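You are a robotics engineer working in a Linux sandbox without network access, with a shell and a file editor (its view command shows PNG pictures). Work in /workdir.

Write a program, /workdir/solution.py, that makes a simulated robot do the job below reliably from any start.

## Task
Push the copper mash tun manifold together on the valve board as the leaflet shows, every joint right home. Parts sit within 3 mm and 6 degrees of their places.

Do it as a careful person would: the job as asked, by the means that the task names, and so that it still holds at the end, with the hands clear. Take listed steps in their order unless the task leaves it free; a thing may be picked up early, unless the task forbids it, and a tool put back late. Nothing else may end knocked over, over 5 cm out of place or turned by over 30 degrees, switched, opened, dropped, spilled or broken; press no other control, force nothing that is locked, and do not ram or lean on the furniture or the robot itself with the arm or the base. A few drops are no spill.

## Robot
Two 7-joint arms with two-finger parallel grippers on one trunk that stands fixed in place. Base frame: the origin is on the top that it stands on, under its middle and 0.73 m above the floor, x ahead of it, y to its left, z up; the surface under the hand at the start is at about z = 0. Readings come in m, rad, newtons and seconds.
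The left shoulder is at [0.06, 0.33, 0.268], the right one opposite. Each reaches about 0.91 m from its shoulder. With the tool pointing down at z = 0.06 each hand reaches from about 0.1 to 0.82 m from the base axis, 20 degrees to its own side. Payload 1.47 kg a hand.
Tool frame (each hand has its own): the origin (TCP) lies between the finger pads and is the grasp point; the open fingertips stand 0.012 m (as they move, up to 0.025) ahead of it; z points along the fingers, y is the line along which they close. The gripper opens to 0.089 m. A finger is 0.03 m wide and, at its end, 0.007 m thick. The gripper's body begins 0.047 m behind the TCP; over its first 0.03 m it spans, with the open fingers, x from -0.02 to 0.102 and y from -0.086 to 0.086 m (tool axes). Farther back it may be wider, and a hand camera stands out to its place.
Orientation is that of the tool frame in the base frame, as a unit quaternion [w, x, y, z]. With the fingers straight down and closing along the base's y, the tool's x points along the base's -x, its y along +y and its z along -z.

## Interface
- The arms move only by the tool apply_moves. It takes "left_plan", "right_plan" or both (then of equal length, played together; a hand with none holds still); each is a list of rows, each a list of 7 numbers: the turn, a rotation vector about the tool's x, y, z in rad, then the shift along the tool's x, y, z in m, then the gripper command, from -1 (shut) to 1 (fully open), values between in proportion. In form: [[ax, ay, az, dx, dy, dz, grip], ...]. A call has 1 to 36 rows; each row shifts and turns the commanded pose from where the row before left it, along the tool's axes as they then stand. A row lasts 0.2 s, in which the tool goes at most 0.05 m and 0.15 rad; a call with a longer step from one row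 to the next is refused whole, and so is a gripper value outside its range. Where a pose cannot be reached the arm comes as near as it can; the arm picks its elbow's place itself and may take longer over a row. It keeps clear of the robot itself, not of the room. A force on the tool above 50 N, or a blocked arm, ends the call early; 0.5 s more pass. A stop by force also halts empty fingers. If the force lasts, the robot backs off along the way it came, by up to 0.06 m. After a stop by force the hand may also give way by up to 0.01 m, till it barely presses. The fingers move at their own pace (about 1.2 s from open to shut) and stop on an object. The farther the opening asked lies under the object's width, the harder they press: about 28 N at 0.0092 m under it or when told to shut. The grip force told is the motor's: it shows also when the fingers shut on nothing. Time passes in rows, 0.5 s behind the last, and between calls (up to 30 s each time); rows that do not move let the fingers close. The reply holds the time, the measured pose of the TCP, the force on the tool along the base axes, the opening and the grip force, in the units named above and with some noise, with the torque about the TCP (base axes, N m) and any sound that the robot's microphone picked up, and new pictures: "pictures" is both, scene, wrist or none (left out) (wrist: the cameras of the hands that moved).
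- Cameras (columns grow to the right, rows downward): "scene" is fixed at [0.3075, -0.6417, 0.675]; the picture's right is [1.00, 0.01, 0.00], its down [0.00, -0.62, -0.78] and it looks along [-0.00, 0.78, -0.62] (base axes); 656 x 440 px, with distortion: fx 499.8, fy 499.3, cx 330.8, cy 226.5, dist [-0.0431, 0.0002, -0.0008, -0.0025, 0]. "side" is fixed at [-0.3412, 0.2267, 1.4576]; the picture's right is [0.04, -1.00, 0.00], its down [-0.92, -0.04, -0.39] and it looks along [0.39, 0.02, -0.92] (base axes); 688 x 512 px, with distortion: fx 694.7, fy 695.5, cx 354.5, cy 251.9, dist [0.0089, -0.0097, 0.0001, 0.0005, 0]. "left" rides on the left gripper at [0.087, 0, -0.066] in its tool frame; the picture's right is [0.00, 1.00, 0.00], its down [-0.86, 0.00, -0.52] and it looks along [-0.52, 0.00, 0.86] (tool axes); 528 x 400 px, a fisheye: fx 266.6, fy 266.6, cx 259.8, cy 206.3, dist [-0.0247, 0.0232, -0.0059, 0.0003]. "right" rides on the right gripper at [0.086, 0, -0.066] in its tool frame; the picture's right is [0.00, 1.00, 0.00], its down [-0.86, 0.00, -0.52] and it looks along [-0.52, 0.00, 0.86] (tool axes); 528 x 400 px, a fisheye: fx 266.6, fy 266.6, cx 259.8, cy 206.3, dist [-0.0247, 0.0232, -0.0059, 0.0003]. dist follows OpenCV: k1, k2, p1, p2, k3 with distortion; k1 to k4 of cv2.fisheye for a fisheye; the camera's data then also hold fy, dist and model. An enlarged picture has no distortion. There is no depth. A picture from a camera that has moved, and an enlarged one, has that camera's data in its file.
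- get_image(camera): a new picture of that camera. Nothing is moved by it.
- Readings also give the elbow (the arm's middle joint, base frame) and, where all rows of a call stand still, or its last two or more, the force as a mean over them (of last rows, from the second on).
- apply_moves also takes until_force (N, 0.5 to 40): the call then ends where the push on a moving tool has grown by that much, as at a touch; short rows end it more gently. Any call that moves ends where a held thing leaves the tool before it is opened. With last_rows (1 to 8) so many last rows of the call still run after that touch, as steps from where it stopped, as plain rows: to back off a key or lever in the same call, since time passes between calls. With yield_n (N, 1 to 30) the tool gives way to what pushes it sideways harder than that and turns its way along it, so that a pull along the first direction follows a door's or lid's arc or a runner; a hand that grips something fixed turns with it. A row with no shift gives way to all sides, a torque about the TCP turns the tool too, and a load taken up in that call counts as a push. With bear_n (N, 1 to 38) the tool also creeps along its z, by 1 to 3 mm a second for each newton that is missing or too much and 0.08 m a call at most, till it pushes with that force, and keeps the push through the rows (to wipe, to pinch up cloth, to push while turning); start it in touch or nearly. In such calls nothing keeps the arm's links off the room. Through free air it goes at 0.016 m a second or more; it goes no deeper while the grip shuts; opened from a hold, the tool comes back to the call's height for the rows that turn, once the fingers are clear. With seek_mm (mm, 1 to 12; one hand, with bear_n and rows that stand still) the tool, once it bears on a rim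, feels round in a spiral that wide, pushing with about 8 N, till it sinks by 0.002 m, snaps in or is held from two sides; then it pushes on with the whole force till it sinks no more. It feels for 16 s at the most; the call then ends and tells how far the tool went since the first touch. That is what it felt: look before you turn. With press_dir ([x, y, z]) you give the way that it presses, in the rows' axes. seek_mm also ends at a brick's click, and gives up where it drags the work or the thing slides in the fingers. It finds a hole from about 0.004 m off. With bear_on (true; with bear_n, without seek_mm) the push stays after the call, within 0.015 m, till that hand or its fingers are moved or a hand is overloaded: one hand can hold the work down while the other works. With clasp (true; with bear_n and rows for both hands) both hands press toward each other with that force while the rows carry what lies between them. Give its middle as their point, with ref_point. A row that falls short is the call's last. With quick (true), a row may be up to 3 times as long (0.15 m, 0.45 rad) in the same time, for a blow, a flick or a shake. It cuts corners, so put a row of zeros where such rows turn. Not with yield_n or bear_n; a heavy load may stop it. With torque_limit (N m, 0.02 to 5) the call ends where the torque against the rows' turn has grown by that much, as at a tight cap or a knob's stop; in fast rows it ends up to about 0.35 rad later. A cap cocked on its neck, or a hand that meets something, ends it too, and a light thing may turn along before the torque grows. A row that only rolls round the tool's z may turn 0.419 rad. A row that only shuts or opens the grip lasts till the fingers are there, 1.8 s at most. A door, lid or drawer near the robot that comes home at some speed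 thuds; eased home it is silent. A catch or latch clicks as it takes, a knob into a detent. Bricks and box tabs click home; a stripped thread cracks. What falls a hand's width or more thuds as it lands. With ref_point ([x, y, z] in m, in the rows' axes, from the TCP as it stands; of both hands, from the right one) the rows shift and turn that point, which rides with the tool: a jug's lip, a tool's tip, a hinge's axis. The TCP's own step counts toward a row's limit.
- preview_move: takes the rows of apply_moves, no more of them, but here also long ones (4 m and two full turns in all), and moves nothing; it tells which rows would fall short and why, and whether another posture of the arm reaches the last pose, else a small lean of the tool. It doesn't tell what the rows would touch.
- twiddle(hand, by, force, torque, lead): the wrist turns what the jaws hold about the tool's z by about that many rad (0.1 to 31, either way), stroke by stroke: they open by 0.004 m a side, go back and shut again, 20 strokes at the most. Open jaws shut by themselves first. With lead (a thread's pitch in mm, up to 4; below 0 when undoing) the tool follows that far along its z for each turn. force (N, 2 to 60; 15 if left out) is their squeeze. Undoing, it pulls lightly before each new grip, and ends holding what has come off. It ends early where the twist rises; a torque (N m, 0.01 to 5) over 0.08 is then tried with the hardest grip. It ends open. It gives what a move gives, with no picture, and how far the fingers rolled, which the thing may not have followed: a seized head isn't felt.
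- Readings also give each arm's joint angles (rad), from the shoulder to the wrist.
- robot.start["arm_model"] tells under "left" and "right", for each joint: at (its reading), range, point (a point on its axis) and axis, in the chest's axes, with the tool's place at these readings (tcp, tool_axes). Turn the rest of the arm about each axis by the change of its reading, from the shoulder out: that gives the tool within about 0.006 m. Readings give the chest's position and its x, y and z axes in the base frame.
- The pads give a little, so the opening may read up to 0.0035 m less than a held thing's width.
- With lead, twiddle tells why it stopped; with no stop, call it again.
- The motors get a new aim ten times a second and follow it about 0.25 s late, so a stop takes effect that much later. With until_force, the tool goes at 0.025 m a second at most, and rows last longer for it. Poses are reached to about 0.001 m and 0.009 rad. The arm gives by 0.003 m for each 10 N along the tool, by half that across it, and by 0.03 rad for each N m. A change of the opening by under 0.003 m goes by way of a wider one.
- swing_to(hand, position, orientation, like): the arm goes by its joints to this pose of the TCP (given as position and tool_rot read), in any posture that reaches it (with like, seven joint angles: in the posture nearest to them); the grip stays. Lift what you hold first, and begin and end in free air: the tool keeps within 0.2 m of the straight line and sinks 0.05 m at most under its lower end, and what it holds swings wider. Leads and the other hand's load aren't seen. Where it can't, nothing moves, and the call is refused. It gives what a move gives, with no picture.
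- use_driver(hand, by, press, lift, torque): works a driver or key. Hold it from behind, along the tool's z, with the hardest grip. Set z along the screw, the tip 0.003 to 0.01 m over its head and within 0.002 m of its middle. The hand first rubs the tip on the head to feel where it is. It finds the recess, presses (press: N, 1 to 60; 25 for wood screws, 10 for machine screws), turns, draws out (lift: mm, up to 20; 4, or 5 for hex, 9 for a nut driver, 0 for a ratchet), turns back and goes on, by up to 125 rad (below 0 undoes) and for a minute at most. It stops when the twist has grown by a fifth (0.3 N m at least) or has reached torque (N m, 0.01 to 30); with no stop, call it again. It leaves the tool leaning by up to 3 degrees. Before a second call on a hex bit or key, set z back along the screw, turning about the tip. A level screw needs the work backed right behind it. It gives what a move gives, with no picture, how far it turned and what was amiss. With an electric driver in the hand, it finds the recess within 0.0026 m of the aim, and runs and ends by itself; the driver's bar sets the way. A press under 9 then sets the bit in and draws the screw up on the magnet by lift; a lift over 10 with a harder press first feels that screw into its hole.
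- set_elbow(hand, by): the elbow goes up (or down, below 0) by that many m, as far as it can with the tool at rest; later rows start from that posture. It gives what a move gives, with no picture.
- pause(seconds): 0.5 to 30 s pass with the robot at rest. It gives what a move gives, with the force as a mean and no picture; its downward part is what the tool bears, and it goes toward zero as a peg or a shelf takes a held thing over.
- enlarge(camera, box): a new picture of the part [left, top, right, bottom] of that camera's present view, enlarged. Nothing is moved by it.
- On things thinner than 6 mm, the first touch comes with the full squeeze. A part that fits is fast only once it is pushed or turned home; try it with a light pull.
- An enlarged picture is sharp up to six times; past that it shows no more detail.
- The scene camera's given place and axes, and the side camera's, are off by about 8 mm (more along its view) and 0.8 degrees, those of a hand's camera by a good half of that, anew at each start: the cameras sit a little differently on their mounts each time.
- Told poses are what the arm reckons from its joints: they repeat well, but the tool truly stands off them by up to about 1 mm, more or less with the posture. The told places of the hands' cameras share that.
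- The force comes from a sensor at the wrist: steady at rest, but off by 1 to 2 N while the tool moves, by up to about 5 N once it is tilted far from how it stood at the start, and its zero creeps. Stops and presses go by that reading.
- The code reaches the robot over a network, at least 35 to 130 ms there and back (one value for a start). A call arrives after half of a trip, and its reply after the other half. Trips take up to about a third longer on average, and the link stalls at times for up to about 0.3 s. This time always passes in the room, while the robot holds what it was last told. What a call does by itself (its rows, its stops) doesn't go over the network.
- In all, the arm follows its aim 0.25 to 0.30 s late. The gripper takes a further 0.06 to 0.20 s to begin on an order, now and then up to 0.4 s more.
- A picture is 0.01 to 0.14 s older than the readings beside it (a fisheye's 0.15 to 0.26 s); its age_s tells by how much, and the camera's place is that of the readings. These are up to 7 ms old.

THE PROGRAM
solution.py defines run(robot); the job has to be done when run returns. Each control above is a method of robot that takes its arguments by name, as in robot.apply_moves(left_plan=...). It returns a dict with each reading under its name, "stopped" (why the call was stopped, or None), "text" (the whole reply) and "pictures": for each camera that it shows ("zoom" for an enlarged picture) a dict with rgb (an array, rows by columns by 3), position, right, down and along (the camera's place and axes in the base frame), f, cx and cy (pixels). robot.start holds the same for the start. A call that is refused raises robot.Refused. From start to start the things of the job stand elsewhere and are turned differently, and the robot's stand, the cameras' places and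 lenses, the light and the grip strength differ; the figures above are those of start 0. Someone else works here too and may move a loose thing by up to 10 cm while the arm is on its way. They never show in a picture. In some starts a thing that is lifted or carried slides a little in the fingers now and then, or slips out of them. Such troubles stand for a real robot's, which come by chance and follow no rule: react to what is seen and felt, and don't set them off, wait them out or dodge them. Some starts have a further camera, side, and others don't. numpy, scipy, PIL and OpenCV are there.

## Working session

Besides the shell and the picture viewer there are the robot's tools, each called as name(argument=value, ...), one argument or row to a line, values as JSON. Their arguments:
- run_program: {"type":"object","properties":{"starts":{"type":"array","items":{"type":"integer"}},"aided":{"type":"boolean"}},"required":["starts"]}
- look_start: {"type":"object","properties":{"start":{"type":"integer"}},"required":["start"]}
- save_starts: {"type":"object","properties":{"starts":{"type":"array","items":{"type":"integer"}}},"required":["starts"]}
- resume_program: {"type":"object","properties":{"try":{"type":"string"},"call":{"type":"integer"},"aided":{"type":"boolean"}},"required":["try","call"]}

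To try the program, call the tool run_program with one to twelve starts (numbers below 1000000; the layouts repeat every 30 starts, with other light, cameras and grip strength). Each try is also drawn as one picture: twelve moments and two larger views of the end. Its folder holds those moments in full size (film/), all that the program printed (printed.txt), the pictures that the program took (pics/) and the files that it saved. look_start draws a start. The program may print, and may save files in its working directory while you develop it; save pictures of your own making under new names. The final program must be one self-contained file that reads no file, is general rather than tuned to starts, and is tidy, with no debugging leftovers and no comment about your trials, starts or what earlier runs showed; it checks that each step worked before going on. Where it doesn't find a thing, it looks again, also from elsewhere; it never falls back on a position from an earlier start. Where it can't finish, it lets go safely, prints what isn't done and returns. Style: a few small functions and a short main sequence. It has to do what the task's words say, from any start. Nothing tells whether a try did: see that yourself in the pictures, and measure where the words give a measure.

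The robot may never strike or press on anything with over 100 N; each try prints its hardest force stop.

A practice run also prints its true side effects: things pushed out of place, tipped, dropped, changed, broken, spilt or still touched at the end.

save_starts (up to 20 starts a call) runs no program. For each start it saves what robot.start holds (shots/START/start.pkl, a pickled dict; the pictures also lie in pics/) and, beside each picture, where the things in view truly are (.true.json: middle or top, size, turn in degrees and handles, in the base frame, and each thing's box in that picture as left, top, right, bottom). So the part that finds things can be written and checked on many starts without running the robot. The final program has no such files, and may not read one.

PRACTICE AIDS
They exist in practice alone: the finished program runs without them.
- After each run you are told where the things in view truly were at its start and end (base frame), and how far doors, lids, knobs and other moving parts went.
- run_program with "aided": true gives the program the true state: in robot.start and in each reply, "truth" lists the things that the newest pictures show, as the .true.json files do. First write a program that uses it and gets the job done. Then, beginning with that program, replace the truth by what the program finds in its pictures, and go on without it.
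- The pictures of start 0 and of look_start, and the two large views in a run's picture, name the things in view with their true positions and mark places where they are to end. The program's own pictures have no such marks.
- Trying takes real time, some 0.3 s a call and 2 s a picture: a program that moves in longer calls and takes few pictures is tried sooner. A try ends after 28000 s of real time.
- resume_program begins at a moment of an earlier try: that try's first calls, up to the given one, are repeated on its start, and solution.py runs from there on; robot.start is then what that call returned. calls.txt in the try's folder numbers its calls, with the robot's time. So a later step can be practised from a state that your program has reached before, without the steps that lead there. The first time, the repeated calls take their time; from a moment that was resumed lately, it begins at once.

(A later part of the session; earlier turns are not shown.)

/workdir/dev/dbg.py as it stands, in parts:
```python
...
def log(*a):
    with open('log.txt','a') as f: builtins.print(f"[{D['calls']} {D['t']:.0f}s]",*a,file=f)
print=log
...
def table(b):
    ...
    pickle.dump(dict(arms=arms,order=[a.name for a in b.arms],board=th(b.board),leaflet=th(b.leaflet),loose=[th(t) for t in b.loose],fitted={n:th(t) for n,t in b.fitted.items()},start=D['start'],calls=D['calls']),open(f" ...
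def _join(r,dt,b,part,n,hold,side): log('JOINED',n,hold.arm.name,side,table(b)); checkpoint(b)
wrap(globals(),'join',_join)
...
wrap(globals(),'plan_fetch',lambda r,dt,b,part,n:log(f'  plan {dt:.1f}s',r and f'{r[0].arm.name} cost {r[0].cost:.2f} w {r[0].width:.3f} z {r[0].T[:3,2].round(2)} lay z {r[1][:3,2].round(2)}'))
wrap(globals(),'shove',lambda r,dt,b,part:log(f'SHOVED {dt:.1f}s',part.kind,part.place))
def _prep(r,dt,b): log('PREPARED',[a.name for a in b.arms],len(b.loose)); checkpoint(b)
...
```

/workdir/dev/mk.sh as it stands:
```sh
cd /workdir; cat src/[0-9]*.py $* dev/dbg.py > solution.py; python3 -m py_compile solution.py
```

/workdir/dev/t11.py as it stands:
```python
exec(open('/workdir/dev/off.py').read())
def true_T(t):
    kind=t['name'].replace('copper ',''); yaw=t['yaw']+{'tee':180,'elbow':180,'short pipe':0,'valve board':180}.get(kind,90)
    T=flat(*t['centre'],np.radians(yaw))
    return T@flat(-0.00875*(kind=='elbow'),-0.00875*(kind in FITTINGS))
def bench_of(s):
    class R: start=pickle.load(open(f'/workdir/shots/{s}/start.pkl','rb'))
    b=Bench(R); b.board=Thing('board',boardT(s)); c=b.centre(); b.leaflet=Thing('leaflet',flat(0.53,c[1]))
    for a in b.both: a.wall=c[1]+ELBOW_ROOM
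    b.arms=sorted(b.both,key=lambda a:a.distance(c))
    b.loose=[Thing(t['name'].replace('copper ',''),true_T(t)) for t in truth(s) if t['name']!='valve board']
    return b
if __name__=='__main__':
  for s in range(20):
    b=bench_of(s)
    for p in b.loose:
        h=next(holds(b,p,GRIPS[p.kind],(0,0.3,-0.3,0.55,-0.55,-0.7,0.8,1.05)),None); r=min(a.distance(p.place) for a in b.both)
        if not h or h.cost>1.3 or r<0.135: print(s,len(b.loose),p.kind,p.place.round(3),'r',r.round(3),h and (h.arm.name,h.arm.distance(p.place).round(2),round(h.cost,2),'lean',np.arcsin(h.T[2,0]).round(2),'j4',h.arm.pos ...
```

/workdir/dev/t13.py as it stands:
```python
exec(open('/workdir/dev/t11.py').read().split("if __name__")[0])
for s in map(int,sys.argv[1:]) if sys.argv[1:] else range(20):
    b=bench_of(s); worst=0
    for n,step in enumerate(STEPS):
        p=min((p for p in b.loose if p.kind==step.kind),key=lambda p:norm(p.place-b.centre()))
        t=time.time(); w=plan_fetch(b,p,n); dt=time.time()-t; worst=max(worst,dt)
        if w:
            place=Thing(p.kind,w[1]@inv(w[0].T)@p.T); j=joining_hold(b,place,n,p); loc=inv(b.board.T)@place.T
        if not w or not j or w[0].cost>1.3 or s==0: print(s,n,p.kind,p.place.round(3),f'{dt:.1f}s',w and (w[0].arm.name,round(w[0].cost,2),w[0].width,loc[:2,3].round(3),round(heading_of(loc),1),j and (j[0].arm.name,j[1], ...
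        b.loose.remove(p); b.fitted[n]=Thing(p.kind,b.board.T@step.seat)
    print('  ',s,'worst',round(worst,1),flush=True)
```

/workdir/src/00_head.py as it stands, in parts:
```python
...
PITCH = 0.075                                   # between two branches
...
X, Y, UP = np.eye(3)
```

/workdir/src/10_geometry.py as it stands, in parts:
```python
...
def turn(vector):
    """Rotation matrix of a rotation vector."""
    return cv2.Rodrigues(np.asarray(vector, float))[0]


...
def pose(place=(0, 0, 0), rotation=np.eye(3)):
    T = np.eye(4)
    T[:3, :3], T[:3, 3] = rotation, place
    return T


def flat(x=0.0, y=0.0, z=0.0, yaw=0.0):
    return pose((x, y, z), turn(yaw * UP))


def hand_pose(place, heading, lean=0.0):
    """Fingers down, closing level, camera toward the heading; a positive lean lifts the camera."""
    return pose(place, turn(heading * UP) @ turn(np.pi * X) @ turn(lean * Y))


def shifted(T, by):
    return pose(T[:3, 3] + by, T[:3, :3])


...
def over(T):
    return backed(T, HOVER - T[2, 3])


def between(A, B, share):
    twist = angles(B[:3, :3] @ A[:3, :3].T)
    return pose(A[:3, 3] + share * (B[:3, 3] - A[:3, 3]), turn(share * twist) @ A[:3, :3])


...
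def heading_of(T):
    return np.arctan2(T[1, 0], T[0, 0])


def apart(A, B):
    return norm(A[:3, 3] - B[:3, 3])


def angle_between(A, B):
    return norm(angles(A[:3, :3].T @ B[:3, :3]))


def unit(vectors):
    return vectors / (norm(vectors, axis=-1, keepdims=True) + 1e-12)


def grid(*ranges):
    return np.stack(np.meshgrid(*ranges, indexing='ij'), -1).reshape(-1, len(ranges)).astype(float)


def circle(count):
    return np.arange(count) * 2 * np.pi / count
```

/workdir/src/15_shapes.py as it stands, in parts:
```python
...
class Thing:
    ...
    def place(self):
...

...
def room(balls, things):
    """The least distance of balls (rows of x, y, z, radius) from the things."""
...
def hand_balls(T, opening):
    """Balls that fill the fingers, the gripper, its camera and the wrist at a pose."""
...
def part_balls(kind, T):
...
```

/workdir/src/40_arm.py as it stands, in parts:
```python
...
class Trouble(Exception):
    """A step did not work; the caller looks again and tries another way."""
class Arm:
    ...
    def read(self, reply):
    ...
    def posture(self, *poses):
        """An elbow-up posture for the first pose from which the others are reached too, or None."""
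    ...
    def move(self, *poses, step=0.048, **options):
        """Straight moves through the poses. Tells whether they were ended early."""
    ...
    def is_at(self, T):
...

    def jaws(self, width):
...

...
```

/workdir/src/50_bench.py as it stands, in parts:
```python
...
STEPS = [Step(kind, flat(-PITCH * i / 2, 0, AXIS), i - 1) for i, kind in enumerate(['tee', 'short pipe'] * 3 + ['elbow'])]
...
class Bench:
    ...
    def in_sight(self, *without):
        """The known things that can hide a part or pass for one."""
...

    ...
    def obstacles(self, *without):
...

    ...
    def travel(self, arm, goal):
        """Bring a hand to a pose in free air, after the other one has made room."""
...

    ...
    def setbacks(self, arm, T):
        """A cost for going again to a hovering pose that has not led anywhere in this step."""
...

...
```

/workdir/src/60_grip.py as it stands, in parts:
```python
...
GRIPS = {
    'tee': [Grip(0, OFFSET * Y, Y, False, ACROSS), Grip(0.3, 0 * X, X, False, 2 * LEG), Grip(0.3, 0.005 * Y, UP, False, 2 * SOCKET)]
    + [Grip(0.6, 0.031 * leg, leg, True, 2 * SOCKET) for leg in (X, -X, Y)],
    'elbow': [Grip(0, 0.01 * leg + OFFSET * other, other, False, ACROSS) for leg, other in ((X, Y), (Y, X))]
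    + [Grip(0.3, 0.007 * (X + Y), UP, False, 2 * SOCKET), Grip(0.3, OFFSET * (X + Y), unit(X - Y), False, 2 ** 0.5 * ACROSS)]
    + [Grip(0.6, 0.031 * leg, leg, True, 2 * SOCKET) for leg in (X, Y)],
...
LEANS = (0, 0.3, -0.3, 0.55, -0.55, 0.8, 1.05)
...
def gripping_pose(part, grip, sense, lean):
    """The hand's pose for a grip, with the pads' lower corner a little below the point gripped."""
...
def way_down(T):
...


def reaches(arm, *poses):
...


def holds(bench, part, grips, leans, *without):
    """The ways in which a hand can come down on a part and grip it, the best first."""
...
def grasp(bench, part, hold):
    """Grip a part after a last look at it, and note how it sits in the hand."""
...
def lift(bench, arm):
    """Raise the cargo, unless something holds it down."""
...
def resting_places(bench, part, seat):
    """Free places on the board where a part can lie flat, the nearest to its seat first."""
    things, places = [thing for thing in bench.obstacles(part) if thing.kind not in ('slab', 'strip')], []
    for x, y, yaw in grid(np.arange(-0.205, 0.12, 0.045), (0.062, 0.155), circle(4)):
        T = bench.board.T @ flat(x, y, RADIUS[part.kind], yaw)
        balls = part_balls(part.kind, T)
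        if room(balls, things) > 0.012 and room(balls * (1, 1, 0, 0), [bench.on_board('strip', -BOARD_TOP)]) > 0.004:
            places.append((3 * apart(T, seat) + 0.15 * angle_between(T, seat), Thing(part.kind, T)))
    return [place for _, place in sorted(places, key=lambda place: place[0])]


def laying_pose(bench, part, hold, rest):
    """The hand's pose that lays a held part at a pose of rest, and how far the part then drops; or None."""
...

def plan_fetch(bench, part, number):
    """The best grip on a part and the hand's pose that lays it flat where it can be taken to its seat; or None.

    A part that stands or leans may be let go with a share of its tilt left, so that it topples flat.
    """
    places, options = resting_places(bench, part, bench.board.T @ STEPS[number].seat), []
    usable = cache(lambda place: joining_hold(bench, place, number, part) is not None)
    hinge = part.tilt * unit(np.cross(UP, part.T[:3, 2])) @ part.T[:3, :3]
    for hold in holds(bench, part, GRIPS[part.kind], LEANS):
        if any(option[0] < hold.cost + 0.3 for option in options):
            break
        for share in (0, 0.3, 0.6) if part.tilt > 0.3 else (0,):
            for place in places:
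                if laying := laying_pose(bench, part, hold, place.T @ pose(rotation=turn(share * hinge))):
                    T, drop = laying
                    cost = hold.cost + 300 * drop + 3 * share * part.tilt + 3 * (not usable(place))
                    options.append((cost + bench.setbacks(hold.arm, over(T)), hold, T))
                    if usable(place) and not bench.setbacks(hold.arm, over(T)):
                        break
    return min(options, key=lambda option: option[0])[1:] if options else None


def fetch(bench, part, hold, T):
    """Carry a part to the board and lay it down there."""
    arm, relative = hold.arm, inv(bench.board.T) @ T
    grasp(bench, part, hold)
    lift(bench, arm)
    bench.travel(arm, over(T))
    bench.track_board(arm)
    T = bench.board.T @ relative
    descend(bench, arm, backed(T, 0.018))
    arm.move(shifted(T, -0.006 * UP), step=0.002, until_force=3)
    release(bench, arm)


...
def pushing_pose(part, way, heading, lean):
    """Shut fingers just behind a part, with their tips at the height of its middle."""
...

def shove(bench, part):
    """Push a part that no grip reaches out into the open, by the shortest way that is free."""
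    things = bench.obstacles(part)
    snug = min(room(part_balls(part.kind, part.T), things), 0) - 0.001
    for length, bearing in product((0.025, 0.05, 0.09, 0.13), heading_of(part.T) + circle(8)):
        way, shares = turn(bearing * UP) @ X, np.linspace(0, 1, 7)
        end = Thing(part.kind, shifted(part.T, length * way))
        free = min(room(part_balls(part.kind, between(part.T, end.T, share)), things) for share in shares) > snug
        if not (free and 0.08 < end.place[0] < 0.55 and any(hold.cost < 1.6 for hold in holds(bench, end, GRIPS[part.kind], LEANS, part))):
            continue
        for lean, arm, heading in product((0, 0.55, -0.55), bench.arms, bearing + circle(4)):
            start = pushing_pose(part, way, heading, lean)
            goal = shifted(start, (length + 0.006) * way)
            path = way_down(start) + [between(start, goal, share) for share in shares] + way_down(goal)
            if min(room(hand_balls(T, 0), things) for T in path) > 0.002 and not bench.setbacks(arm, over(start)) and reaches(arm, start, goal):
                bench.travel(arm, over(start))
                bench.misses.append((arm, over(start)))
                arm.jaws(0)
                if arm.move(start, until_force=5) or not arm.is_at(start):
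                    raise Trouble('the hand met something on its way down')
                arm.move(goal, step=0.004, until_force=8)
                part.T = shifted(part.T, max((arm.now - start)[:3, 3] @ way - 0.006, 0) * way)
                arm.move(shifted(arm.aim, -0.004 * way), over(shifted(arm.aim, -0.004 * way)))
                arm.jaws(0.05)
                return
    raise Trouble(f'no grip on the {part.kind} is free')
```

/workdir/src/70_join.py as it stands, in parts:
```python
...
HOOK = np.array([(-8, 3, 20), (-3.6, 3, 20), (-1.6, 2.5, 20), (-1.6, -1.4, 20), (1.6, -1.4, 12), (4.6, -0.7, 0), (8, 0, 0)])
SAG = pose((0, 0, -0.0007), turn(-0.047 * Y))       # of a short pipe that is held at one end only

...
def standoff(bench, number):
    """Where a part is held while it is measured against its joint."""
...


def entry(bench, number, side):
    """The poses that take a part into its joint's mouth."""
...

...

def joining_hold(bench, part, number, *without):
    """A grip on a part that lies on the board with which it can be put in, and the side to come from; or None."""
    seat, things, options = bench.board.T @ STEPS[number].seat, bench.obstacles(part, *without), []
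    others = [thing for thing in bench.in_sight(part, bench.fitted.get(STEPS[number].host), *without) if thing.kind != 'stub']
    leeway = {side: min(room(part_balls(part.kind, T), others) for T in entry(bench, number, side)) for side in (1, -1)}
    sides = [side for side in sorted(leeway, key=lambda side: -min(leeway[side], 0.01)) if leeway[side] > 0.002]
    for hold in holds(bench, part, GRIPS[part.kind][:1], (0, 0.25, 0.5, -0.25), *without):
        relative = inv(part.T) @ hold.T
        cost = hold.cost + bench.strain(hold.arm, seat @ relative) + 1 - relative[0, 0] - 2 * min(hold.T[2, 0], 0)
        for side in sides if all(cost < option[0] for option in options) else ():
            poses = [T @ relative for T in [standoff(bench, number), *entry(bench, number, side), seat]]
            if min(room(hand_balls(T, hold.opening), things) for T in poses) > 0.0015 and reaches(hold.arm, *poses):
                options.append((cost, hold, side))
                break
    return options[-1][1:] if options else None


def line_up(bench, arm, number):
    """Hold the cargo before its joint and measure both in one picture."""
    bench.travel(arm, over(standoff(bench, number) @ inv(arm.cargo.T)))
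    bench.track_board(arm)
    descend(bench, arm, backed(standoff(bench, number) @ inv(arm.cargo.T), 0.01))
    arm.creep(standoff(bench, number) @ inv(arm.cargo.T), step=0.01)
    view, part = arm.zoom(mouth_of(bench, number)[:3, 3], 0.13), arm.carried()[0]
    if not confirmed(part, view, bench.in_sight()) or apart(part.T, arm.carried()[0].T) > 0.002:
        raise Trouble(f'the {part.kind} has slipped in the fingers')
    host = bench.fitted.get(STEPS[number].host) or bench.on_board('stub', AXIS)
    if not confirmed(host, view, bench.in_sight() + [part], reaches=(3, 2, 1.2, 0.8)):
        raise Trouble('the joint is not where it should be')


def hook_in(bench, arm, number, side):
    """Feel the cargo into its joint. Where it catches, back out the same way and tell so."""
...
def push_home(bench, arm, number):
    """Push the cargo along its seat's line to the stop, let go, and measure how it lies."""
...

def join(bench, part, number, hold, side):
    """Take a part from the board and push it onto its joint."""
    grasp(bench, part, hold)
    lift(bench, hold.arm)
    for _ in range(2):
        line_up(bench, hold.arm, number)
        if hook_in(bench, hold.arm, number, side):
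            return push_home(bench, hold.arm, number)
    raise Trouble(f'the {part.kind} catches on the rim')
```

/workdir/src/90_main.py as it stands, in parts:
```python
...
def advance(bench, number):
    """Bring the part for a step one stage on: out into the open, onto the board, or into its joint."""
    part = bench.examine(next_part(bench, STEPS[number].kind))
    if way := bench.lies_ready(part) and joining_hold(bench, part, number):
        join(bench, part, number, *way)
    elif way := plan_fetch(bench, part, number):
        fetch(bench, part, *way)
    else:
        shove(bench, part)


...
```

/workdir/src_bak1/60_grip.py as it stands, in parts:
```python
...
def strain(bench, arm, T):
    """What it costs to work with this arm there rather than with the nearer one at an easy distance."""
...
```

```bash
cd /workdir && python3 - <<'E'
def sub(f,a,b):
    s=open(f).read(); assert s.count(a)==1,(f,a,s.count(a)); open(f,'w').write(s.replace(a,b))
sub('src/60_grip.py',"grid(np.arange(-0.205, 0.12, 0.045), (0.062, 0.155), circle(4))","grid([*np.arange(-6, 1) * PITCH / 2, 0.047, 0.08, 0.115], (0.062, 0.115, 0.155), circle(4))")
sub('src/60_grip.py',"room(balls, things) > 0.012 and","room(balls, things) > 0.01 and")
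sub('src/60_grip.py',"3 * apart(T, seat) + 0.15 * angle_between(T, seat)","3 * apart(T, seat) + 0.4 * angle_between(T, seat)")
E
sed -i 's/or s==0/or s in (0,11)/' dev/t13.py
sh dev/mk.sh && (python3 dev/t13.py 0 1 2 3 4 5 6 7 8 9 > /tmp/a.txt 2>&1 & python3 dev/t13.py 10 11 12 13 14 15 16 17 18 19 > /tmp/b.txt 2>&1; wait; cat /tmp/a.txt /tmp/b.txt | sed 's/np.float64//g; s/array//g' | grep -v "worst [01]")
```

```text
0 0 tee [0.348 0.003 0.023] 0.6s ('left', (0.54), 0.0616, ([-0.075,  0.062]), (0.0), ('left', 1, (0.63)))
0 1 short pipe [0.124 0.176 0.011] 1.0s ('right', (0.64), 0.022, ([-0.037,  0.062]), (0.0), ('left', 1, (0.89)))
0 2 tee [0.151 0.032 0.014] 0.7s ('left', (0.25), 0.0441, ([-0.075,  0.062]), (0.0), ('left', 1, (0.63)))
0 3 short pipe [ 0.51  -0.086  0.011] 0.7s ('left', (0.48), 0.022, ([-0.112,  0.062]), (-0.0), ('left', 1, (0.89)))
0 4 tee [ 0.141 -0.175  0.014] 0.7s ('left', (0.23), 0.0441, ([-0.15 ,  0.062]), (0.0), ('left', 1, (0.63)))
0 5 short pipe [ 0.374 -0.128  0.02 ] 0.6s ('left', (0.23), 0.022, ([-0.187,  0.062]), (0.0), ('left', 1, (0.89)))
0 6 elbow [ 0.348 -0.22   0.017] 0.6s ('left', (0.47), 0.0441, ([-0.225,  0.062]), (0.0), ('left', 1, (0.63)))
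0 7 drilled pipe [0.388 0.553 0.02 ] 0.7s ('left', (0.3), 0.022, ([0.115, 0.115]), (-1.6), ('left', 1, (1.13)))
0 8 drilled pipe [0.173 0.55  0.011] 0.9s ('left', (0.26), 0.022, ([0.115, 0.115]), (-1.6), ('left', 1, (1.13)))
0 9 drilled pipe [0.388 0.605 0.02 ] 0.6s ('left', (0.23), 0.022, ([-0.187,  0.062]), (0.0), ('left', 1, (1.52)))
0 10 drilled pipe [0.402 0.748 0.011] 0.6s ('left', (0.23), 0.022, ([0.115, 0.115]), (-1.6), ('left', 1, (1.13)))
0 11 stop end [0.133 0.502 0.014] 0.7s ('left', (0.47), 0.0266, ([0.047, 0.155]), (-1.6), ('left', 1, (0.72)))
0 12 stop end [0.515 0.548 0.014] 0.7s ('left', (0.23), 0.0266, ([0.047, 0.115]), (-1.6), ('left', 1, (1.0)))
0 13 stop end [0.204 0.661 0.014] 0.6s ('left', (0.23), 0.0266, ([-0.188,  0.155]), (0.0), ('left', 1, (0.47)))
0 14 stop end [0.25  0.733 0.014] 0.6s ('left', (0.23), 0.0266, ([-0.187,  0.155]), (0.0), ('left', 1, (0.47)))
6 3 short pipe [ 0.1   -0.44   0.011] 1.0s ('right', (1.42), 0.0456, ([0.08 , 0.115]), (0.0), ('right', 1, (0.89)))
8 2 tee [ 0.06  -0.428  0.014] 0.9s ('right', (1.4), 0.0616, ([-0.075,  0.062]), (-0.0), ('right', -1, (0.63)))
8 7 drilled pipe [ 0.368 -0.062  0.011] 0.9s None
9 13 stop end [0.059 0.254 0.014] 0.7s None
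11 0 tee [ 0.403 -0.102  0.023] 0.6s ('left', (0.27), 0.0441, ([-0.   ,  0.062]), (0.0), ('left', 1, (0.63)))
11 1 short pipe [ 0.312 -0.152  0.02 ] 0.7s ('left', (0.23), 0.022, ([-0.037,  0.062]), (0.0), ('left', 1, (0.89)))
11 2 tee [ 0.127 -0.057  0.014] 0.6s ('left', (0.23), 0.0441, ([-0.075,  0.062]), (0.0), ('left', 1, (0.63)))
11 3 short pipe [ 0.51  -0.242  0.011] 0.6s ('right', (0.63), 0.022, ([-0.112,  0.062]), (-0.0), ('left', 1, (0.89)))
11 4 tee [ 0.614 -0.155  0.014] 0.6s ('right', (0.78), 0.0441, ([-0.15 ,  0.062]), (-0.0), ('left', 1, (0.63)))
11 5 short pipe [ 0.322 -0.305  0.011] 0.7s ('right', (0.71), 0.022, ([-0.187,  0.062]), (-0.0), ('left', 1, (0.89)))
11 6 elbow [ 0.248 -0.327  0.014] 0.6s ('right', (0.87), 0.0441, ([-0.225,  0.062]), (0.0), ('left', 1, (0.63)))
11 7 drilled pipe [0.388 0.401 0.02 ] 0.8s ('left', (0.41), 0.022, ([0.115, 0.115]), (-1.6), ('left', 1, (1.13)))
11 8 drilled pipe [0.353 0.531 0.02 ] 0.7s ('left', (0.23), 0.022, ([-0.112,  0.062]), (-0.0), ('left', 1, (1.52)))
11 9 drilled pipe [0.273 0.641 0.016] 0.7s ('left', (0.32), 0.022, ([-0.188,  0.062]), (0.0), ('left', 1, (1.52)))
11 10 drilled pipe [0.392 0.657 0.011] 0.6s ('left', (0.23), 0.022, ([0.115, 0.115]), (1.6), ('right', 1, (2.13)))
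11 11 stop end [0.176 0.288 0.014] 0.9s ('left', (1.04), 0.0266, ([-0.038,  0.155]), (3.1), ('left', 1, (0.72)))
11 12 stop end [0.278 0.408 0.023] 0.7s ('left', (0.48), 0.0266, ([0.047, 0.155]), (-1.6), ('left', 1, (0.72)))
11 13 stop end [0.101 0.422 0.014] 0.9s ('left', (2.1), 0.0266, ([-0.187,  0.155]), (3.1), ('left', 1, (0.47)))
11 14 stop end [0.144 0.509 0.014] 0.6s ('left', (0.47), 0.0266, ([-0.188,  0.155]), (0.0), ('left', 1, (0.47)))
13 1 short pipe [ 0.154 -0.267  0.011] 1.0s ('right', (1.38), 0.0456, ([-0.037,  0.062]), (-0.0), ('right', 1, (0.89)))
17 4 tee [ 0.144 -0.401  0.014] 0.8s ('right', (1.59), 0.0616, ([-0.15 ,  0.062]), (0.0), ('left', 1, (0.63)))
```

```bash
cd /workdir && python3 - <<'E'
def sub(f,a,b):
    s=open(f).read(); assert s.count(a)==1,(f,a,s.count(a)); open(f,'w').write(s.replace(a,b))
f='src/60_grip.py'
s=open(f).read(); s=s[:s.index('def shove(bench, part):')]+'''def plan_shove(bench, part):
    """An arm and its path that push a part out to where it can be gripped, by the shortest free way; or None."""
    things, shares = bench.obstacles(part), np.linspace(0, 1, 7)
    snug = min(room(part_balls(part.kind, part.T), things), 0) - 0.001
    for length, bearing in product((0.025, 0.05, 0.09, 0.13), heading_of(part.T) + circle(8)):
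        way = turn(bearing * UP) @ X
        end = Thing(part.kind, shifted(part.T, length * way))
        if (not 0.08 < end.place[0] < 0.55
                or any(room(part_balls(part.kind, between(part.T, end.T, share)), things) < snug for share in shares)
                or all(hold.cost > 1.6 for hold in holds(bench, end, GRIPS[part.kind], LEANS, part))):
            continue
        for lean, arm, heading in product((0, 0.55, -0.55), bench.arms, bearing + circle(4)):
            start = pushing_pose(part, way, heading, lean)
            goal = shifted(start, (length + 0.006) * way)
            path = way_down(start) + [between(start, goal, share) for share in shares] + way_down(goal)
            free = min(room(hand_balls(T, 0), things) for T in path)
            if free > 0.002 and not bench.setbacks(arm, over(start)) and reaches(arm, start, goal):
                return arm, start, goal
    return None


def shove(bench, part, arm, start, goal):
    """Push a part along the table with shut fingers."""
    way = unit((goal - start)[:3, 3])
    bench.travel(arm, over(start))
    bench.misses.append((arm, over(start)))
    arm.jaws(0)
    if arm.move(start, until_force=5) or not arm.is_at(start):
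        raise Trouble('the hand met something on its way down')
    arm.move(goal, step=0.004, until_force=8)
    part.T = shifted(part.T, max((arm.now - start)[:3, 3] @ way - 0.006, 0) * way)
    clear = shifted(arm.aim, -0.004 * way)
    arm.move(clear, over(clear))
    arm.jaws(0.05)
'''
open(f,'w').write(s)
f='src/70_join.py'
s=open(f).read(); a=s.index('def joining_hold'); b=s.index('def line_up')
s=s[:a]+'''def plan_join(bench, part, number, *without):
    """For a part that lies on the board: which way round it goes in, the grip, and the side to come from; or None."""
    seat, things, options = bench.board.T @ STEPS[number].seat, bench.obstacles(part, *without), []
    others = [thing for thing in bench.in_sight(part, bench.fitted.get(STEPS[number].host), *without) if thing.kind != 'stub']
    leeway = {side: min(room(part_balls(part.kind, T), others) for T in entry(bench, number, side)) for side in (1, -1)}
    sides = [side for side in sorted(leeway, key=lambda side: -min(leeway[side], 0.01)) if leeway[side] > 0.002]
    for lie in [part.T, part.T @ flat(yaw=np.pi)] if part.kind.endswith('pipe') else [part.T]:
        for hold in holds(bench, Thing(part.kind, lie), GRIPS[part.kind][:1], (0, 0.25, 0.5, -0.25), part, *without):
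            relative = inv(lie) @ hold.T
            facing = 1 - relative[0, 0] - 2 * min(hold.T[2, 0], 0)      # the camera has to see the joint
            cost = hold.cost + bench.strain(hold.arm, seat @ relative) + facing + 0.1 * angle_between(lie, seat)
            for side in sides if all(cost < option[0] for option in options) else ():
                poses = [T @ relative for T in [standoff(bench, number), *entry(bench, number, side), seat]]
                if min(room(hand_balls(T, hold.opening), things) for T in poses) > 0.0015 and reaches(hold.arm, *poses):
                    options.append((cost, lie, hold, side))
                    break
    return options[-1][1:] if options else None


'''+s[b:]
s=s.replace('''def join(bench, part, number, hold, side):
    """Take a part from the board and push it onto its joint."""
''','''def join(bench, part, number, lie, hold, side):
    """Take a part from the board and push it onto its joint."""
    part.T = lie
''')
open(f,'w').write(s)
sub('src/60_grip.py','joining_hold(bench','plan_join(bench')
sub('src/90_main.py','joining_hold(bench','plan_join(bench')
sub('src/90_main.py','''    else:
        shove(bench, part)
''','''    elif way := plan_shove(bench, part):
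        shove(bench, part, *way)
    else:
        raise Trouble(f'no grip on the {part.kind} is free')
''')
sub('dev/dbg.py',"def _join(r,dt,b,part,n,hold,side)","def _join(r,dt,b,part,n,lie,hold,side)")
sub('dev/dbg.py',"lambda r,dt,b,part:log(f'SHOVED {dt:.1f}s',part.kind,part.place)","lambda r,dt,b,part,arm,s,g:log('SHOVED',arm.name,part.kind,part.place,(g-s)[:3,3],s[:3,2])")
sub('dev/t13.py',"j=joining_hold(b,place,n,p)","j=plan_join(b,place,n,p); j=j and j[1:]")
sub('dev/t13.py',"        b.loose.remove(p)","        if not w: t=time.time(); v=plan_shove(b,p); print('   shove',round(time.time()-t,1),v and (v[0].name,(v[2]-v[1])[:3,3],v[1][:3,2],v[1][:3,3]))\n        b.loose.remove(p)")
sub('dev/t13.py',"or s in (0,11)","or j[0].cost>1.6")
E
sh dev/mk.sh && (python3 dev/t13.py 0 1 2 3 4 5 6 7 8 9 > /tmp/a.txt 2>&1 & python3 dev/t13.py 10 11 12 13 14 15 16 17 18 19 > /tmp/b.txt 2>&1; wait; cat /tmp/a.txt /tmp/b.txt | sed 's/np.float64//g; s/array//g' | grep -v "worst [01]")
```

```text
1 9 drilled pipe [0.061 0.673 0.011] 0.8s ('left', (0.23), 0.022, ([-0.187,  0.062]), (-0.0), ('left', 1, (2.13)))
2 9 drilled pipe [0.499 0.811 0.011] 0.7s ('left', (0.76), 0.022, ([-0.188,  0.062]), (0.0), ('left', 1, (2.13)))
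2 12 stop end [0.163 0.583 0.014] 0.7s ('left', (0.67), 0.0216, ([-0.112,  0.062]), (-1.6), ('right', 1, (2.09)))
5 9 drilled pipe [0.14  0.501 0.011] 0.8s ('left', (0.63), 0.022, ([-0.188,  0.062]), (0.0), ('left', 1, (1.63)))
6 3 short pipe [ 0.1   -0.44   0.011] 1.1s ('right', (1.42), 0.0456, ([0.08 , 0.115]), (0.0), ('right', 1, (0.89)))
8 2 tee [ 0.06  -0.428  0.014] 0.9s ('right', (1.4), 0.0616, ([-0.075,  0.062]), (-0.0), ('right', -1, (0.63)))
8 7 drilled pipe [ 0.368 -0.062  0.011] 0.9s None
   shove 5.2 ('right', ([ 0.056, -0.001,  0.   ]), ([-0., -0., -1.]), ([ 0.2722, -0.0603,  0.035 ]))
9 13 stop end [0.059 0.254 0.014] 0.8s None
   shove 6.2 None
11 13 stop end [0.101 0.422 0.014] 0.9s ('left', (2.1), 0.0266, ([-0.187,  0.155]), (3.1), ('left', 1, (0.47)))
12 8 drilled pipe [0.128 0.489 0.011] 0.8s ('left', (0.86), 0.022, ([-0.112,  0.062]), (0.0), ('left', 1, (2.13)))
12 11 stop end [0.097 0.442 0.014] 0.8s ('left', (0.9), 0.0266, ([0.047, 0.155]), (3.1), ('right', 1, (1.69)))
13 1 short pipe [ 0.154 -0.267  0.011] 1.0s ('right', (1.38), 0.0456, ([-0.037,  0.062]), (-0.0), ('right', 1, (0.89)))
17 4 tee [ 0.144 -0.401  0.014] 0.8s ('right', (1.59), 0.0616, ([-0.15 ,  0.062]), (0.0), ('left', 1, (0.63)))
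18 7 drilled pipe [0.343 0.43  0.02 ] 0.9s ('left', (0.3), 0.022, ([-0.037,  0.062]), (0.0), ('left', 1, (1.63)))
```

```bash
cd /workdir && cat > /tmp/t.py <<'E'
exec(open('/workdir/dev/t11.py').read().split("if __name__")[0])
b=bench_of(9)
p=min(b.loose,key=lambda p:norm(p.place[:2]-(0.059,0.254))); b.loose=[q for q in b.loose if q.kind=='stop end']
things=b.obstacles(p); print(p.place,heading_of(p.T),[(t.kind,round(room(part_balls(p.kind,p.T),[t]),4)) for t in things if room(part_balls(p.kind,p.T),[t])<0.03])
for grip in GRIPS[p.kind]:
  for sense in (1,-1):
    for lean in (-0.55,-0.7,0.55,0.8):
        T=gripping_pose(p,grip,sense,lean)
        fr=min(room(hand_balls(S,grip.width+0.006),things) for S in way_down(T))
        if fr>-0.012: print(grip.point,grip.round,sense,lean,'free',round(fr,4),'floor',round(room(hand_balls(T,grip.width+.006),[Thing('table',flat()),p]),4),[reaches(a,T) for a in b.both])
for bearing in heading_of(p.T)+circle(8):
    way=turn(bearing*UP)@X
    print('bearing',round(bearing,2),[round(room(part_balls(p.kind,shifted(p.T,d*way)),things),4) for d in (0.005,0.01,0.025,0.05,0.09)])
    for lean,h in product((0,0.55,-0.55),bearing+circle(4)):
        s=pushing_pose(p,way,h,lean); g=shifted(s,0.056*way); fr=min(room(hand_balls(T,0),things) for T in way_down(s)+[between(s,g,x) for x in np.linspace(0,1,7)])
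        if fr>-0.01: print('    ',lean,round(h,2),round(fr,4),[reaches(a,s,g) for a in b.both])
E
python3 /tmp/t.py | sed 's/np.float64//g'
```

```text
[0.059 0.254 0.014] -1.8151424220741028 [('arm base', (0.0015))]
[0. 0. 0.] False 1 -0.7 free -0.0103 floor 0.003 [False, True]
[0.    0.008 0.   ] False 1 -0.55 free -0.0114 floor 0.003 [False, True]
[0.    0.008 0.   ] False 1 -0.7 free -0.0059 floor 0.003 [False, True]
bearing -1.82 [(0.0061), (0.011), (0.0259), 0.03, 0.03]
bearing -1.03 [(0.0054), (0.0089), (0.0213), 0.03, 0.03]
bearing -0.24 [(0.0021), (0.0034), (0.0075), (0.0212), 0.03]
bearing 0.54 [(-0.0016), (-0.0028), (-0.0062), (-0.014), (-0.0036)]
bearing 1.33 [(-0.0028), (-0.0034), (-0.0164), (-0.0273), (-0.0273)]
bearing 2.11 [(-0.0024), (-0.0028), (-0.0101), (-0.0228), (-0.0186)]
bearing 2.9 [(0.0009), (0.0004), (0.0006), (0.0051), (0.0246)]
bearing 3.68 [(0.0046), (0.0075), (0.018), 0.03, 0.03]
```

```bash
cd /workdir && python3 - <<'E'
def sub(f,a,b):
    s=open(f).read(); assert s.count(a)==1,(f,a,s.count(a)); open(f,'w').write(s.replace(a,b))
f='src/60_grip.py'
sub(f,'''        for lean, arm, heading in product((0, 0.55, -0.55), bench.arms, bearing + circle(4)):
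            start = pushing_pose(part, way, heading, lean)
            goal = shifted(start, (length + 0.006) * way)
            path = way_down(start) + [between(start, goal, share) for share in shares] + way_down(goal)
            free = min(room(hand_balls(T, 0), things) for T in path)
            if free > 0.002 and not bench.setbacks(arm, over(start)) and reaches(arm, start, goal):
                return arm, start, goal
''','''        for lean, skew, side in product(LEANS[:-1], (0, 0.25, -0.25, 0.5, -0.5, 0.78), circle(4)):
            start = pushing_pose(part, way, bearing + side + skew, lean)
            goal = shifted(start, (length + 0.006) * way)
            path = way_down(start) + [between(start, goal, share) for share in shares] + way_down(goal)
            for arm in bench.arms if all(room(hand_balls(T, 0), things) > 0.002 for T in path) else ():
                if not bench.setbacks(arm, over(start)) and reaches(arm, start, goal):
                    return arm, start, goal
''')
s=open(f).read(); a=s.index('def plan_fetch'); b=s.index('def fetch(')
s=s[:a]+'''def plan_fetch(bench, part, number):
    """The best grip on a part and the hand's pose that lays it flat where it can be taken to its seat; or None.

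    A part that stands or leans may be let go with a share of its tilt left, so that it topples flat.
    """
    places, options = resting_places(bench, part, bench.board.T @ STEPS[number].seat), []
    onward = cache(lambda place: getattr(plan_join(bench, place, number, part), 'cost', 5))
    hinge = part.tilt * unit(np.cross(UP, part.T[:3, 2])) @ part.T[:3, :3]
    for hold in holds(bench, part, GRIPS[part.kind], LEANS):
        for share, place in product((0, 0.3, 0.6) if part.tilt > 0.3 else (0,), places):
            cost = hold.cost + 3 * share * part.tilt
            if any(option[0] < cost + 1.4 for option in options):
                break
            if laying := laying_pose(bench, part, hold, place.T @ pose(rotation=turn(share * hinge))):
                T, drop = laying
                options.append((cost + 300 * drop + bench.setbacks(hold.arm, over(T)) + onward(place), hold, T))
    return min(options, key=lambda option: option[0])[1:] if options else None


'''+s[b:]
open(f,'w').write(s)
f='src/70_join.py'
sub(f,"SAG = pose(","Joining = namedtuple('Joining', 'cost lie hold side')\nSAG = pose(")
sub(f,"options.append((cost, lie, hold, side))","options.append(Joining(cost, lie, hold, side))")
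sub(f,"all(cost < option[0] for option in options)","all(cost < option.cost for option in options)")
sub(f,"return options[-1][1:] if options else None","return options[-1] if options else None")
sub(f,'''def join(bench, part, number, lie, hold, side):
    """Take a part from the board and push it onto its joint."""
    part.T = lie
    grasp(bench, part, hold)
    lift(bench, hold.arm)
    for _ in range(2):
        line_up(bench, hold.arm, number)
        if hook_in(bench, hold.arm, number, side):
            return push_home(bench, hold.arm, number)
''','''def join(bench, part, number, joining):
    """Take a part from the board and push it onto its joint."""
    arm, part.T = joining.hold.arm, joining.lie
    grasp(bench, part, joining.hold)
    lift(bench, arm)
    for _ in range(2):
        line_up(bench, arm, number)
        if hook_in(bench, arm, number, joining.side):
            return push_home(bench, arm, number)
''')
sub('src/90_main.py','join(bench, part, number, *way)','join(bench, part, number, way)')
sub('dev/dbg.py',"def _join(r,dt,b,part,n,lie,hold,side): log('JOINED',n,hold.arm.name,side,table(b))","def _join(r,dt,b,part,n,j): log('JOINED',n,j.hold.arm.name,j.side,round(j.cost,2),table(b))")
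sub('dev/t13.py',"; j=j and j[1:]","")
sub('dev/t13.py',"j[0].cost>1.6","j.cost>1.7")
sub('dev/t13.py',"(j[0].arm.name,j[1],round(j[0].cost,2))","(j.hold.arm.name,j.side,round(j.hold.cost,2),round(j.cost,2))")
E
sh dev/mk.sh && (timeout 550 python3 dev/t13.py 0 1 2 3 4 5 6 7 8 9 > /tmp/a.txt 2>&1 & timeout 550 python3 dev/t13.py 10 11 12 13 14 15 16 17 18 19 > /tmp/b.txt 2>&1; wait; cat /tmp/a.txt /tmp/b.txt | sed 's/np.float64//g; s/array//g' | grep -v "worst [012]\.")
```

```text
   2 worst 3.2
6 3 short pipe [ 0.1   -0.44   0.011] 1.1s ('right', (1.42), 0.0456, ([0.08 , 0.115]), (0.0), ('right', 1, (0.89), (0.89)))
6 13 stop end [ 0.118 -0.03   0.014] 19.4s ('right', (0.27), 0.0266, ([0.08 , 0.155]), (-1.6), ('left', 1, (0.87), (2.16)))
   6 worst 19.4
8 2 tee [ 0.06  -0.428  0.014] 0.8s ('right', (1.4), 0.0616, ([-0.075,  0.062]), (-0.0), ('right', -1, (0.63), (0.7)))
8 7 drilled pipe [ 0.368 -0.062  0.011] 0.9s None
   shove 4.5 ('right', ([ 0.056, -0.001,  0.   ]), ([-0., -0., -1.]), ([ 0.2722, -0.0603,  0.035 ]))
8 8 drilled pipe [ 0.14  -0.014  0.011] 15.3s ('right', (0.23), 0.022, ([-0.225,  0.155]), (-0.0), ('left', 1, (1.35), (2.4)))
8 11 stop end [ 0.521 -0.008  0.014] 26.0s ('right', (0.29), 0.0266, ([0.047, 0.155]), (-1.6), ('right', 1, (0.47), (2.47)))
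   8 worst 26.0
9 13 stop end [0.059 0.254 0.014] 0.7s None
   shove 4.5 None
11 13 stop end [0.101 0.422 0.014] 1.0s ('left', (2.1), 0.0266, ([-0.187,  0.155]), (3.1), ('left', 1, (0.47), (0.62)))
13 1 short pipe [ 0.154 -0.267  0.011] 1.1s ('right', (1.38), 0.0456, ([-0.037,  0.062]), (-0.0), ('right', 1, (0.89), (0.89)))
   16 worst 6.1
17 4 tee [ 0.144 -0.401  0.014] 0.8s ('right', (1.59), 0.0616, ([-0.15 ,  0.062]), (0.0), ('left', 1, (0.63), (0.63)))
   18 worst 4.4
   19 worst 4.9
```

```bash
cd /workdir && cat > /tmp/t.py <<'E'
exec(open('/workdir/dev/t11.py').read().split("if __name__")[0])
b=bench_of(9)
p=min(b.loose,key=lambda p:norm(p.place[:2]-(0.059,0.254))); b.loose=[q for q in b.loose if q.kind=='stop end']
things=b.obstacles(p)
for bearing in heading_of(p.T)+circle(8)[1:3]:
    way=turn(bearing*UP)@X
    for L in (0.05,0.09,0.13):
        e=Thing(p.kind,shifted(p.T,L*way)); print(round(bearing,2),L,e.place,[round(h.cost,2) for h in islice(holds(b,e,GRIPS[p.kind],LEANS,p),2)])
    for lean,h in product((0.3,-0.3,0.55,-0.55,0.8),circle(24)):
        s=pushing_pose(p,way,h,lean); g=shifted(s,0.056*way); path=way_down(s)+[between(s,g,x) for x in np.linspace(0,1,7)]
        r=[room(hand_balls(T,0),things) for T in path]; fr=min(r)
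        if fr>-0.012: print('    ',lean,round(h,2),round(fr,4),np.argmin(r),s[:3,3],[reaches(a,s,g) for a in b.both])
E
python3 /tmp/t.py | sed 's/np.float64//g'
```

```text
-1.03 0.05 [0.0848 0.2111 0.014 ] [(0.97), (1.34)]
-1.03 0.09 [0.1054 0.1769 0.014 ] [(0.92), (0.98)]
-1.03 0.13 [0.126  0.1426 0.014 ] [(0.47), (0.49)]
-0.24 0.05 [0.1075 0.2419 0.014 ] [(1.77), (1.94)]
-0.24 0.09 [0.1463 0.2322 0.014 ] [(0.9), (1.19)]
-0.24 0.13 [0.1851 0.2226 0.014 ] [(0.81), (0.9)]
     -0.55 3.67 -0.0021 12 [0.0227 0.2599 0.0422] [False, True]
     -0.55 3.93 -0.0037 7 [0.0249 0.2586 0.0422] [False, True]
     -0.55 4.19 -0.0055 5 [0.0281 0.2573 0.0422] [False, True]
     -0.55 4.97 -0.0036 8 [0.0311 0.257  0.0422] [False, True]
     -0.55 5.24 -0.0054 1 [0.0313 0.2576 0.0422] [False, True]
     -0.55 5.5 -0.0108 2 [0.0321 0.2584 0.0422] [False, True]
     0.8 0.26 -0.0106 3 [0.0209 0.2598 0.0412] [False, True]
     0.8 0.52 -0.0096 2 [0.0218 0.258  0.0412] [False, True]
     0.8 0.79 -0.0096 2 [0.024  0.2562 0.0412] [False, True]
     0.8 1.83 -0.0096 2 [0.0312 0.2543 0.0412] [False, True]
```

```bash
cd /workdir && cat > /tmp/t.py <<'E'
exec(open('/workdir/dev/t11.py').read().split("if __name__")[0])
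b=bench_of(9); a=b.both[0]
a.limits=a.limits+(-1,1)
for az in (-1.6,-0.8,0):
  for r in (0.08,0.1,0.12):
    for lean in (-0.55,-0.7):
      for dh in (0,0.4):
        T=hand_pose(a.base+r*(turn(az*UP)@X)+0.035*UP,az+dh,lean)
        print(az,r,lean,dh,[None if a.posture(S) is None else a.posture(S).round(2) for S in (T,over(T))])
E
python3 /tmp/t.py | sed 's/array//g'
```

```text
-1.6 0.08 -0.55 0 [([ 1.6 , -0.45,  0.  ,  3.12, -0.  ,  1.02, -0.  ]), ([ 1.6 , -0.53,  0.  ,  2.74, -0.  ,  1.48, -0.  ])]
-1.6 0.08 -0.55 0.4 [([ 1.37, -0.47,  0.  ,  3.13,  0.1 ,  1.02,  0.09]), ([ 1.31, -0.55,  0.  ,  2.76,  0.06,  1.49,  0.09])]
-1.6 0.08 -0.7 0 [([ 1.6 , -0.22,  0.  ,  3.  , -0.  ,  1.06, -0.  ]), ([ 1.6 , -0.36,  0.  ,  2.65, -0.  ,  1.55, -0.  ])]
-1.6 0.08 -0.7 0.4 [([ 1.35, -0.24,  0.  ,  3.02,  0.11,  1.06,  0.06]), ([ 1.3 , -0.37,  0.  ,  2.66,  0.06,  1.55,  0.08])]
-1.6 0.1 -0.55 0 [([ 1.6 , -0.36,  0.  ,  3.05, -0.  ,  1.  , -0.  ]), ([ 1.6 , -0.45,  0.  ,  2.68, -0.  ,  1.46, -0.  ])]
-1.6 0.1 -0.55 0.4 [([ 1.4 , -0.38,  0.  ,  3.07,  0.12,  0.99,  0.1 ]), ([ 1.33, -0.47,  0.  ,  2.7 ,  0.07,  1.46,  0.11])]
-1.6 0.1 -0.7 0 [([ 1.6 , -0.15,  0.  ,  2.93, -0.  ,  1.06, -0.  ]), ([ 1.6 , -0.28,  0.  ,  2.59, -0.  ,  1.54, -0.  ])]
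-1.6 0.1 -0.7 0.4 [([ 1.37, -0.17,  0.  ,  2.95,  0.13,  1.06,  0.07]), ([ 1.32, -0.3 ,  0.  ,  2.6 ,  0.08,  1.54,  0.09])]
-1.6 0.12 -0.55 0 [([ 1.6 , -0.27,  0.  ,  2.99, -0.  ,  0.98, -0.  ]), ([ 1.6 , -0.37,  0.  ,  2.62, -0.  ,  1.44, -0.  ])]
-1.6 0.12 -0.55 0.4 [([ 1.42, -0.29,  0.  ,  3.  ,  0.14,  0.98,  0.11]), ([ 1.35, -0.39,  0.  ,  2.64,  0.08,  1.44,  0.12])]
-1.6 0.12 -0.7 0 [([ 1.6 , -0.09,  0.  ,  2.87, -0.  ,  1.07, -0.  ]), ([ 1.6 , -0.21,  0.  ,  2.52, -0.  ,  1.53, -0.  ])]
-1.6 0.12 -0.7 0.4 [([ 1.39, -0.11,  0.  ,  2.89,  0.14,  1.06,  0.08]), ([ 1.34, -0.24,  0.  ,  2.54,  0.09,  1.53,  0.1 ])]
-0.8 0.08 -0.55 0 [([ 0.8 , -0.45,  0.  ,  3.12, -0.  ,  1.02, -0.  ]), ([ 0.8 , -0.53,  0.  ,  2.74, -0.  ,  1.48, -0.  ])]
-0.8 0.08 -0.55 0.4 [([ 0.57, -0.47,  0.  ,  3.13,  0.1 ,  1.02,  0.09]), ([ 0.51, -0.55,  0.  ,  2.76,  0.06,  1.49,  0.09])]
-0.8 0.08 -0.7 0 [([ 0.8 , -0.22,  0.  ,  3.  , -0.  ,  1.06, -0.  ]), ([ 0.8 , -0.36,  0.  ,  2.65, -0.  ,  1.55, -0.  ])]
-0.8 0.08 -0.7 0.4 [([ 0.55, -0.24,  0.  ,  3.02,  0.11,  1.06,  0.06]), ([ 0.5 , -0.37,  0.  ,  2.66,  0.06,  1.55,  0.08])]
-0.8 0.1 -0.55 0 [([ 0.8 , -0.36,  0.  ,  3.05, -0.  ,  1.  , -0.  ]), ([ 0.8 , -0.45,  0.  ,  2.68, -0.  ,  1.46, -0.  ])]
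-0.8 0.1 -0.55 0.4 [([ 0.6 , -0.38,  0.  ,  3.07,  0.12,  0.99,  0.1 ]), ([ 0.53, -0.47,  0.  ,  2.7 ,  0.07,  1.46,  0.11])]
-0.8 0.1 -0.7 0 [([ 0.8 , -0.16,  0.  ,  2.93, -0.  ,  1.06, -0.  ]), ([ 0.8 , -0.28,  0.  ,  2.59, -0.  ,  1.54, -0.  ])]
-0.8 0.1 -0.7 0.4 [([ 0.57, -0.17,  0.  ,  2.95,  0.13,  1.06,  0.07]), ([ 0.52, -0.3 ,  0.  ,  2.6 ,  0.08,  1.54,  0.09])]
-0.8 0.12 -0.55 0 [([ 0.8 , -0.27,  0.  ,  2.99, -0.  ,  0.98, -0.  ]), ([ 0.8 , -0.37,  0.  ,  2.62, -0.  ,  1.44, -0.  ])]
-0.8 0.12 -0.55 0.4 [([ 0.62, -0.29,  0.  ,  3.  ,  0.14,  0.98,  0.11]), ([ 0.55, -0.39,  0.  ,  2.64,  0.08,  1.44,  0.12])]
-0.8 0.12 -0.7 0 [([ 0.8 , -0.09,  0.  ,  2.87, -0.  ,  1.07, -0.  ]), ([ 0.8 , -0.21,  0.  ,  2.52, -0.  ,  1.53, -0.  ])]
-0.8 0.12 -0.7 0.4 [([ 0.59, -0.11,  0.  ,  2.89,  0.14,  1.06,  0.08]), ([ 0.54, -0.24,  0.  ,  2.54,  0.09,  1.53,  0.1 ])]
0 0.08 -0.55 0 [([-0.  , -0.45,  0.  ,  3.12, -0.  ,  1.02, -0.  ]), ([-0.  , -0.53,  0.  ,  2.74, -0.  ,  1.48, -0.  ])]
0 0.08 -0.55 0.4 [([-0.23, -0.47,  0.  ,  3.13,  0.1 ,  1.02,  0.09]), ([-0.29, -0.55,  0.  ,  2.76,  0.06,  1.49,  0.09])]
0 0.08 -0.7 0 [([-0.  , -0.22,  0.  ,  3.  , -0.  ,  1.06, -0.  ]), ([-0.  , -0.36,  0.  ,  2.65, -0.  ,  1.55, -0.  ])]
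0 0.08 -0.7 0.4 [([-0.25, -0.24,  0.  ,  3.02,  0.11,  1.06,  0.06]), ([-0.3 , -0.37,  0.  ,  2.66,  0.06,  1.55,  0.08])]
0 0.1 -0.55 0 [([-0.  , -0.36,  0.  ,  3.05, -0.  ,  1.  , -0.  ]), ([-0.  , -0.45,  0.  ,  2.68, -0.  ,  1.46, -0.  ])]
0 0.1 -0.55 0.4 [([-0.2 , -0.38,  0.  ,  3.07,  0.12,  0.99,  0.1 ]), ([-0.27, -0.47,  0.  ,  2.7 ,  0.07,  1.46,  0.11])]
0 0.1 -0.7 0 [([-0.  , -0.15,  0.  ,  2.93, -0.  ,  1.06, -0.  ]), ([-0.  , -0.28,  0.  ,  2.59, -0.  ,  1.54, -0.  ])]
0 0.1 -0.7 0.4 [([-0.23, -0.17,  0.  ,  2.95,  0.13,  1.06,  0.07]), ([-0.28, -0.3 ,  0.  ,  2.6 ,  0.08,  1.54,  0.09])]
0 0.12 -0.55 0 [([-0.  , -0.27,  0.  ,  2.99, -0.  ,  0.98, -0.  ]), ([-0.  , -0.37,  0.  ,  2.62, -0.  ,  1.44, -0.  ])]
0 0.12 -0.55 0.4 [([-0.18, -0.29,  0.  ,  3.  ,  0.14,  0.98,  0.11]), ([-0.25, -0.39,  0.  ,  2.64,  0.08,  1.44,  0.12])]
0 0.12 -0.7 0 [([-0.  , -0.09,  0.  ,  2.87, -0.  ,  1.07, -0.  ]), ([-0.  , -0.21,  0.  ,  2.52, -0.  ,  1.53, -0.  ])]
0 0.12 -0.7 0.4 [([-0.21, -0.11,  0.  ,  2.89,  0.14,  1.06,  0.08]), ([-0.26, -0.24,  0.  ,  2.54,  0.09,  1.53,  0.1 ])]
```

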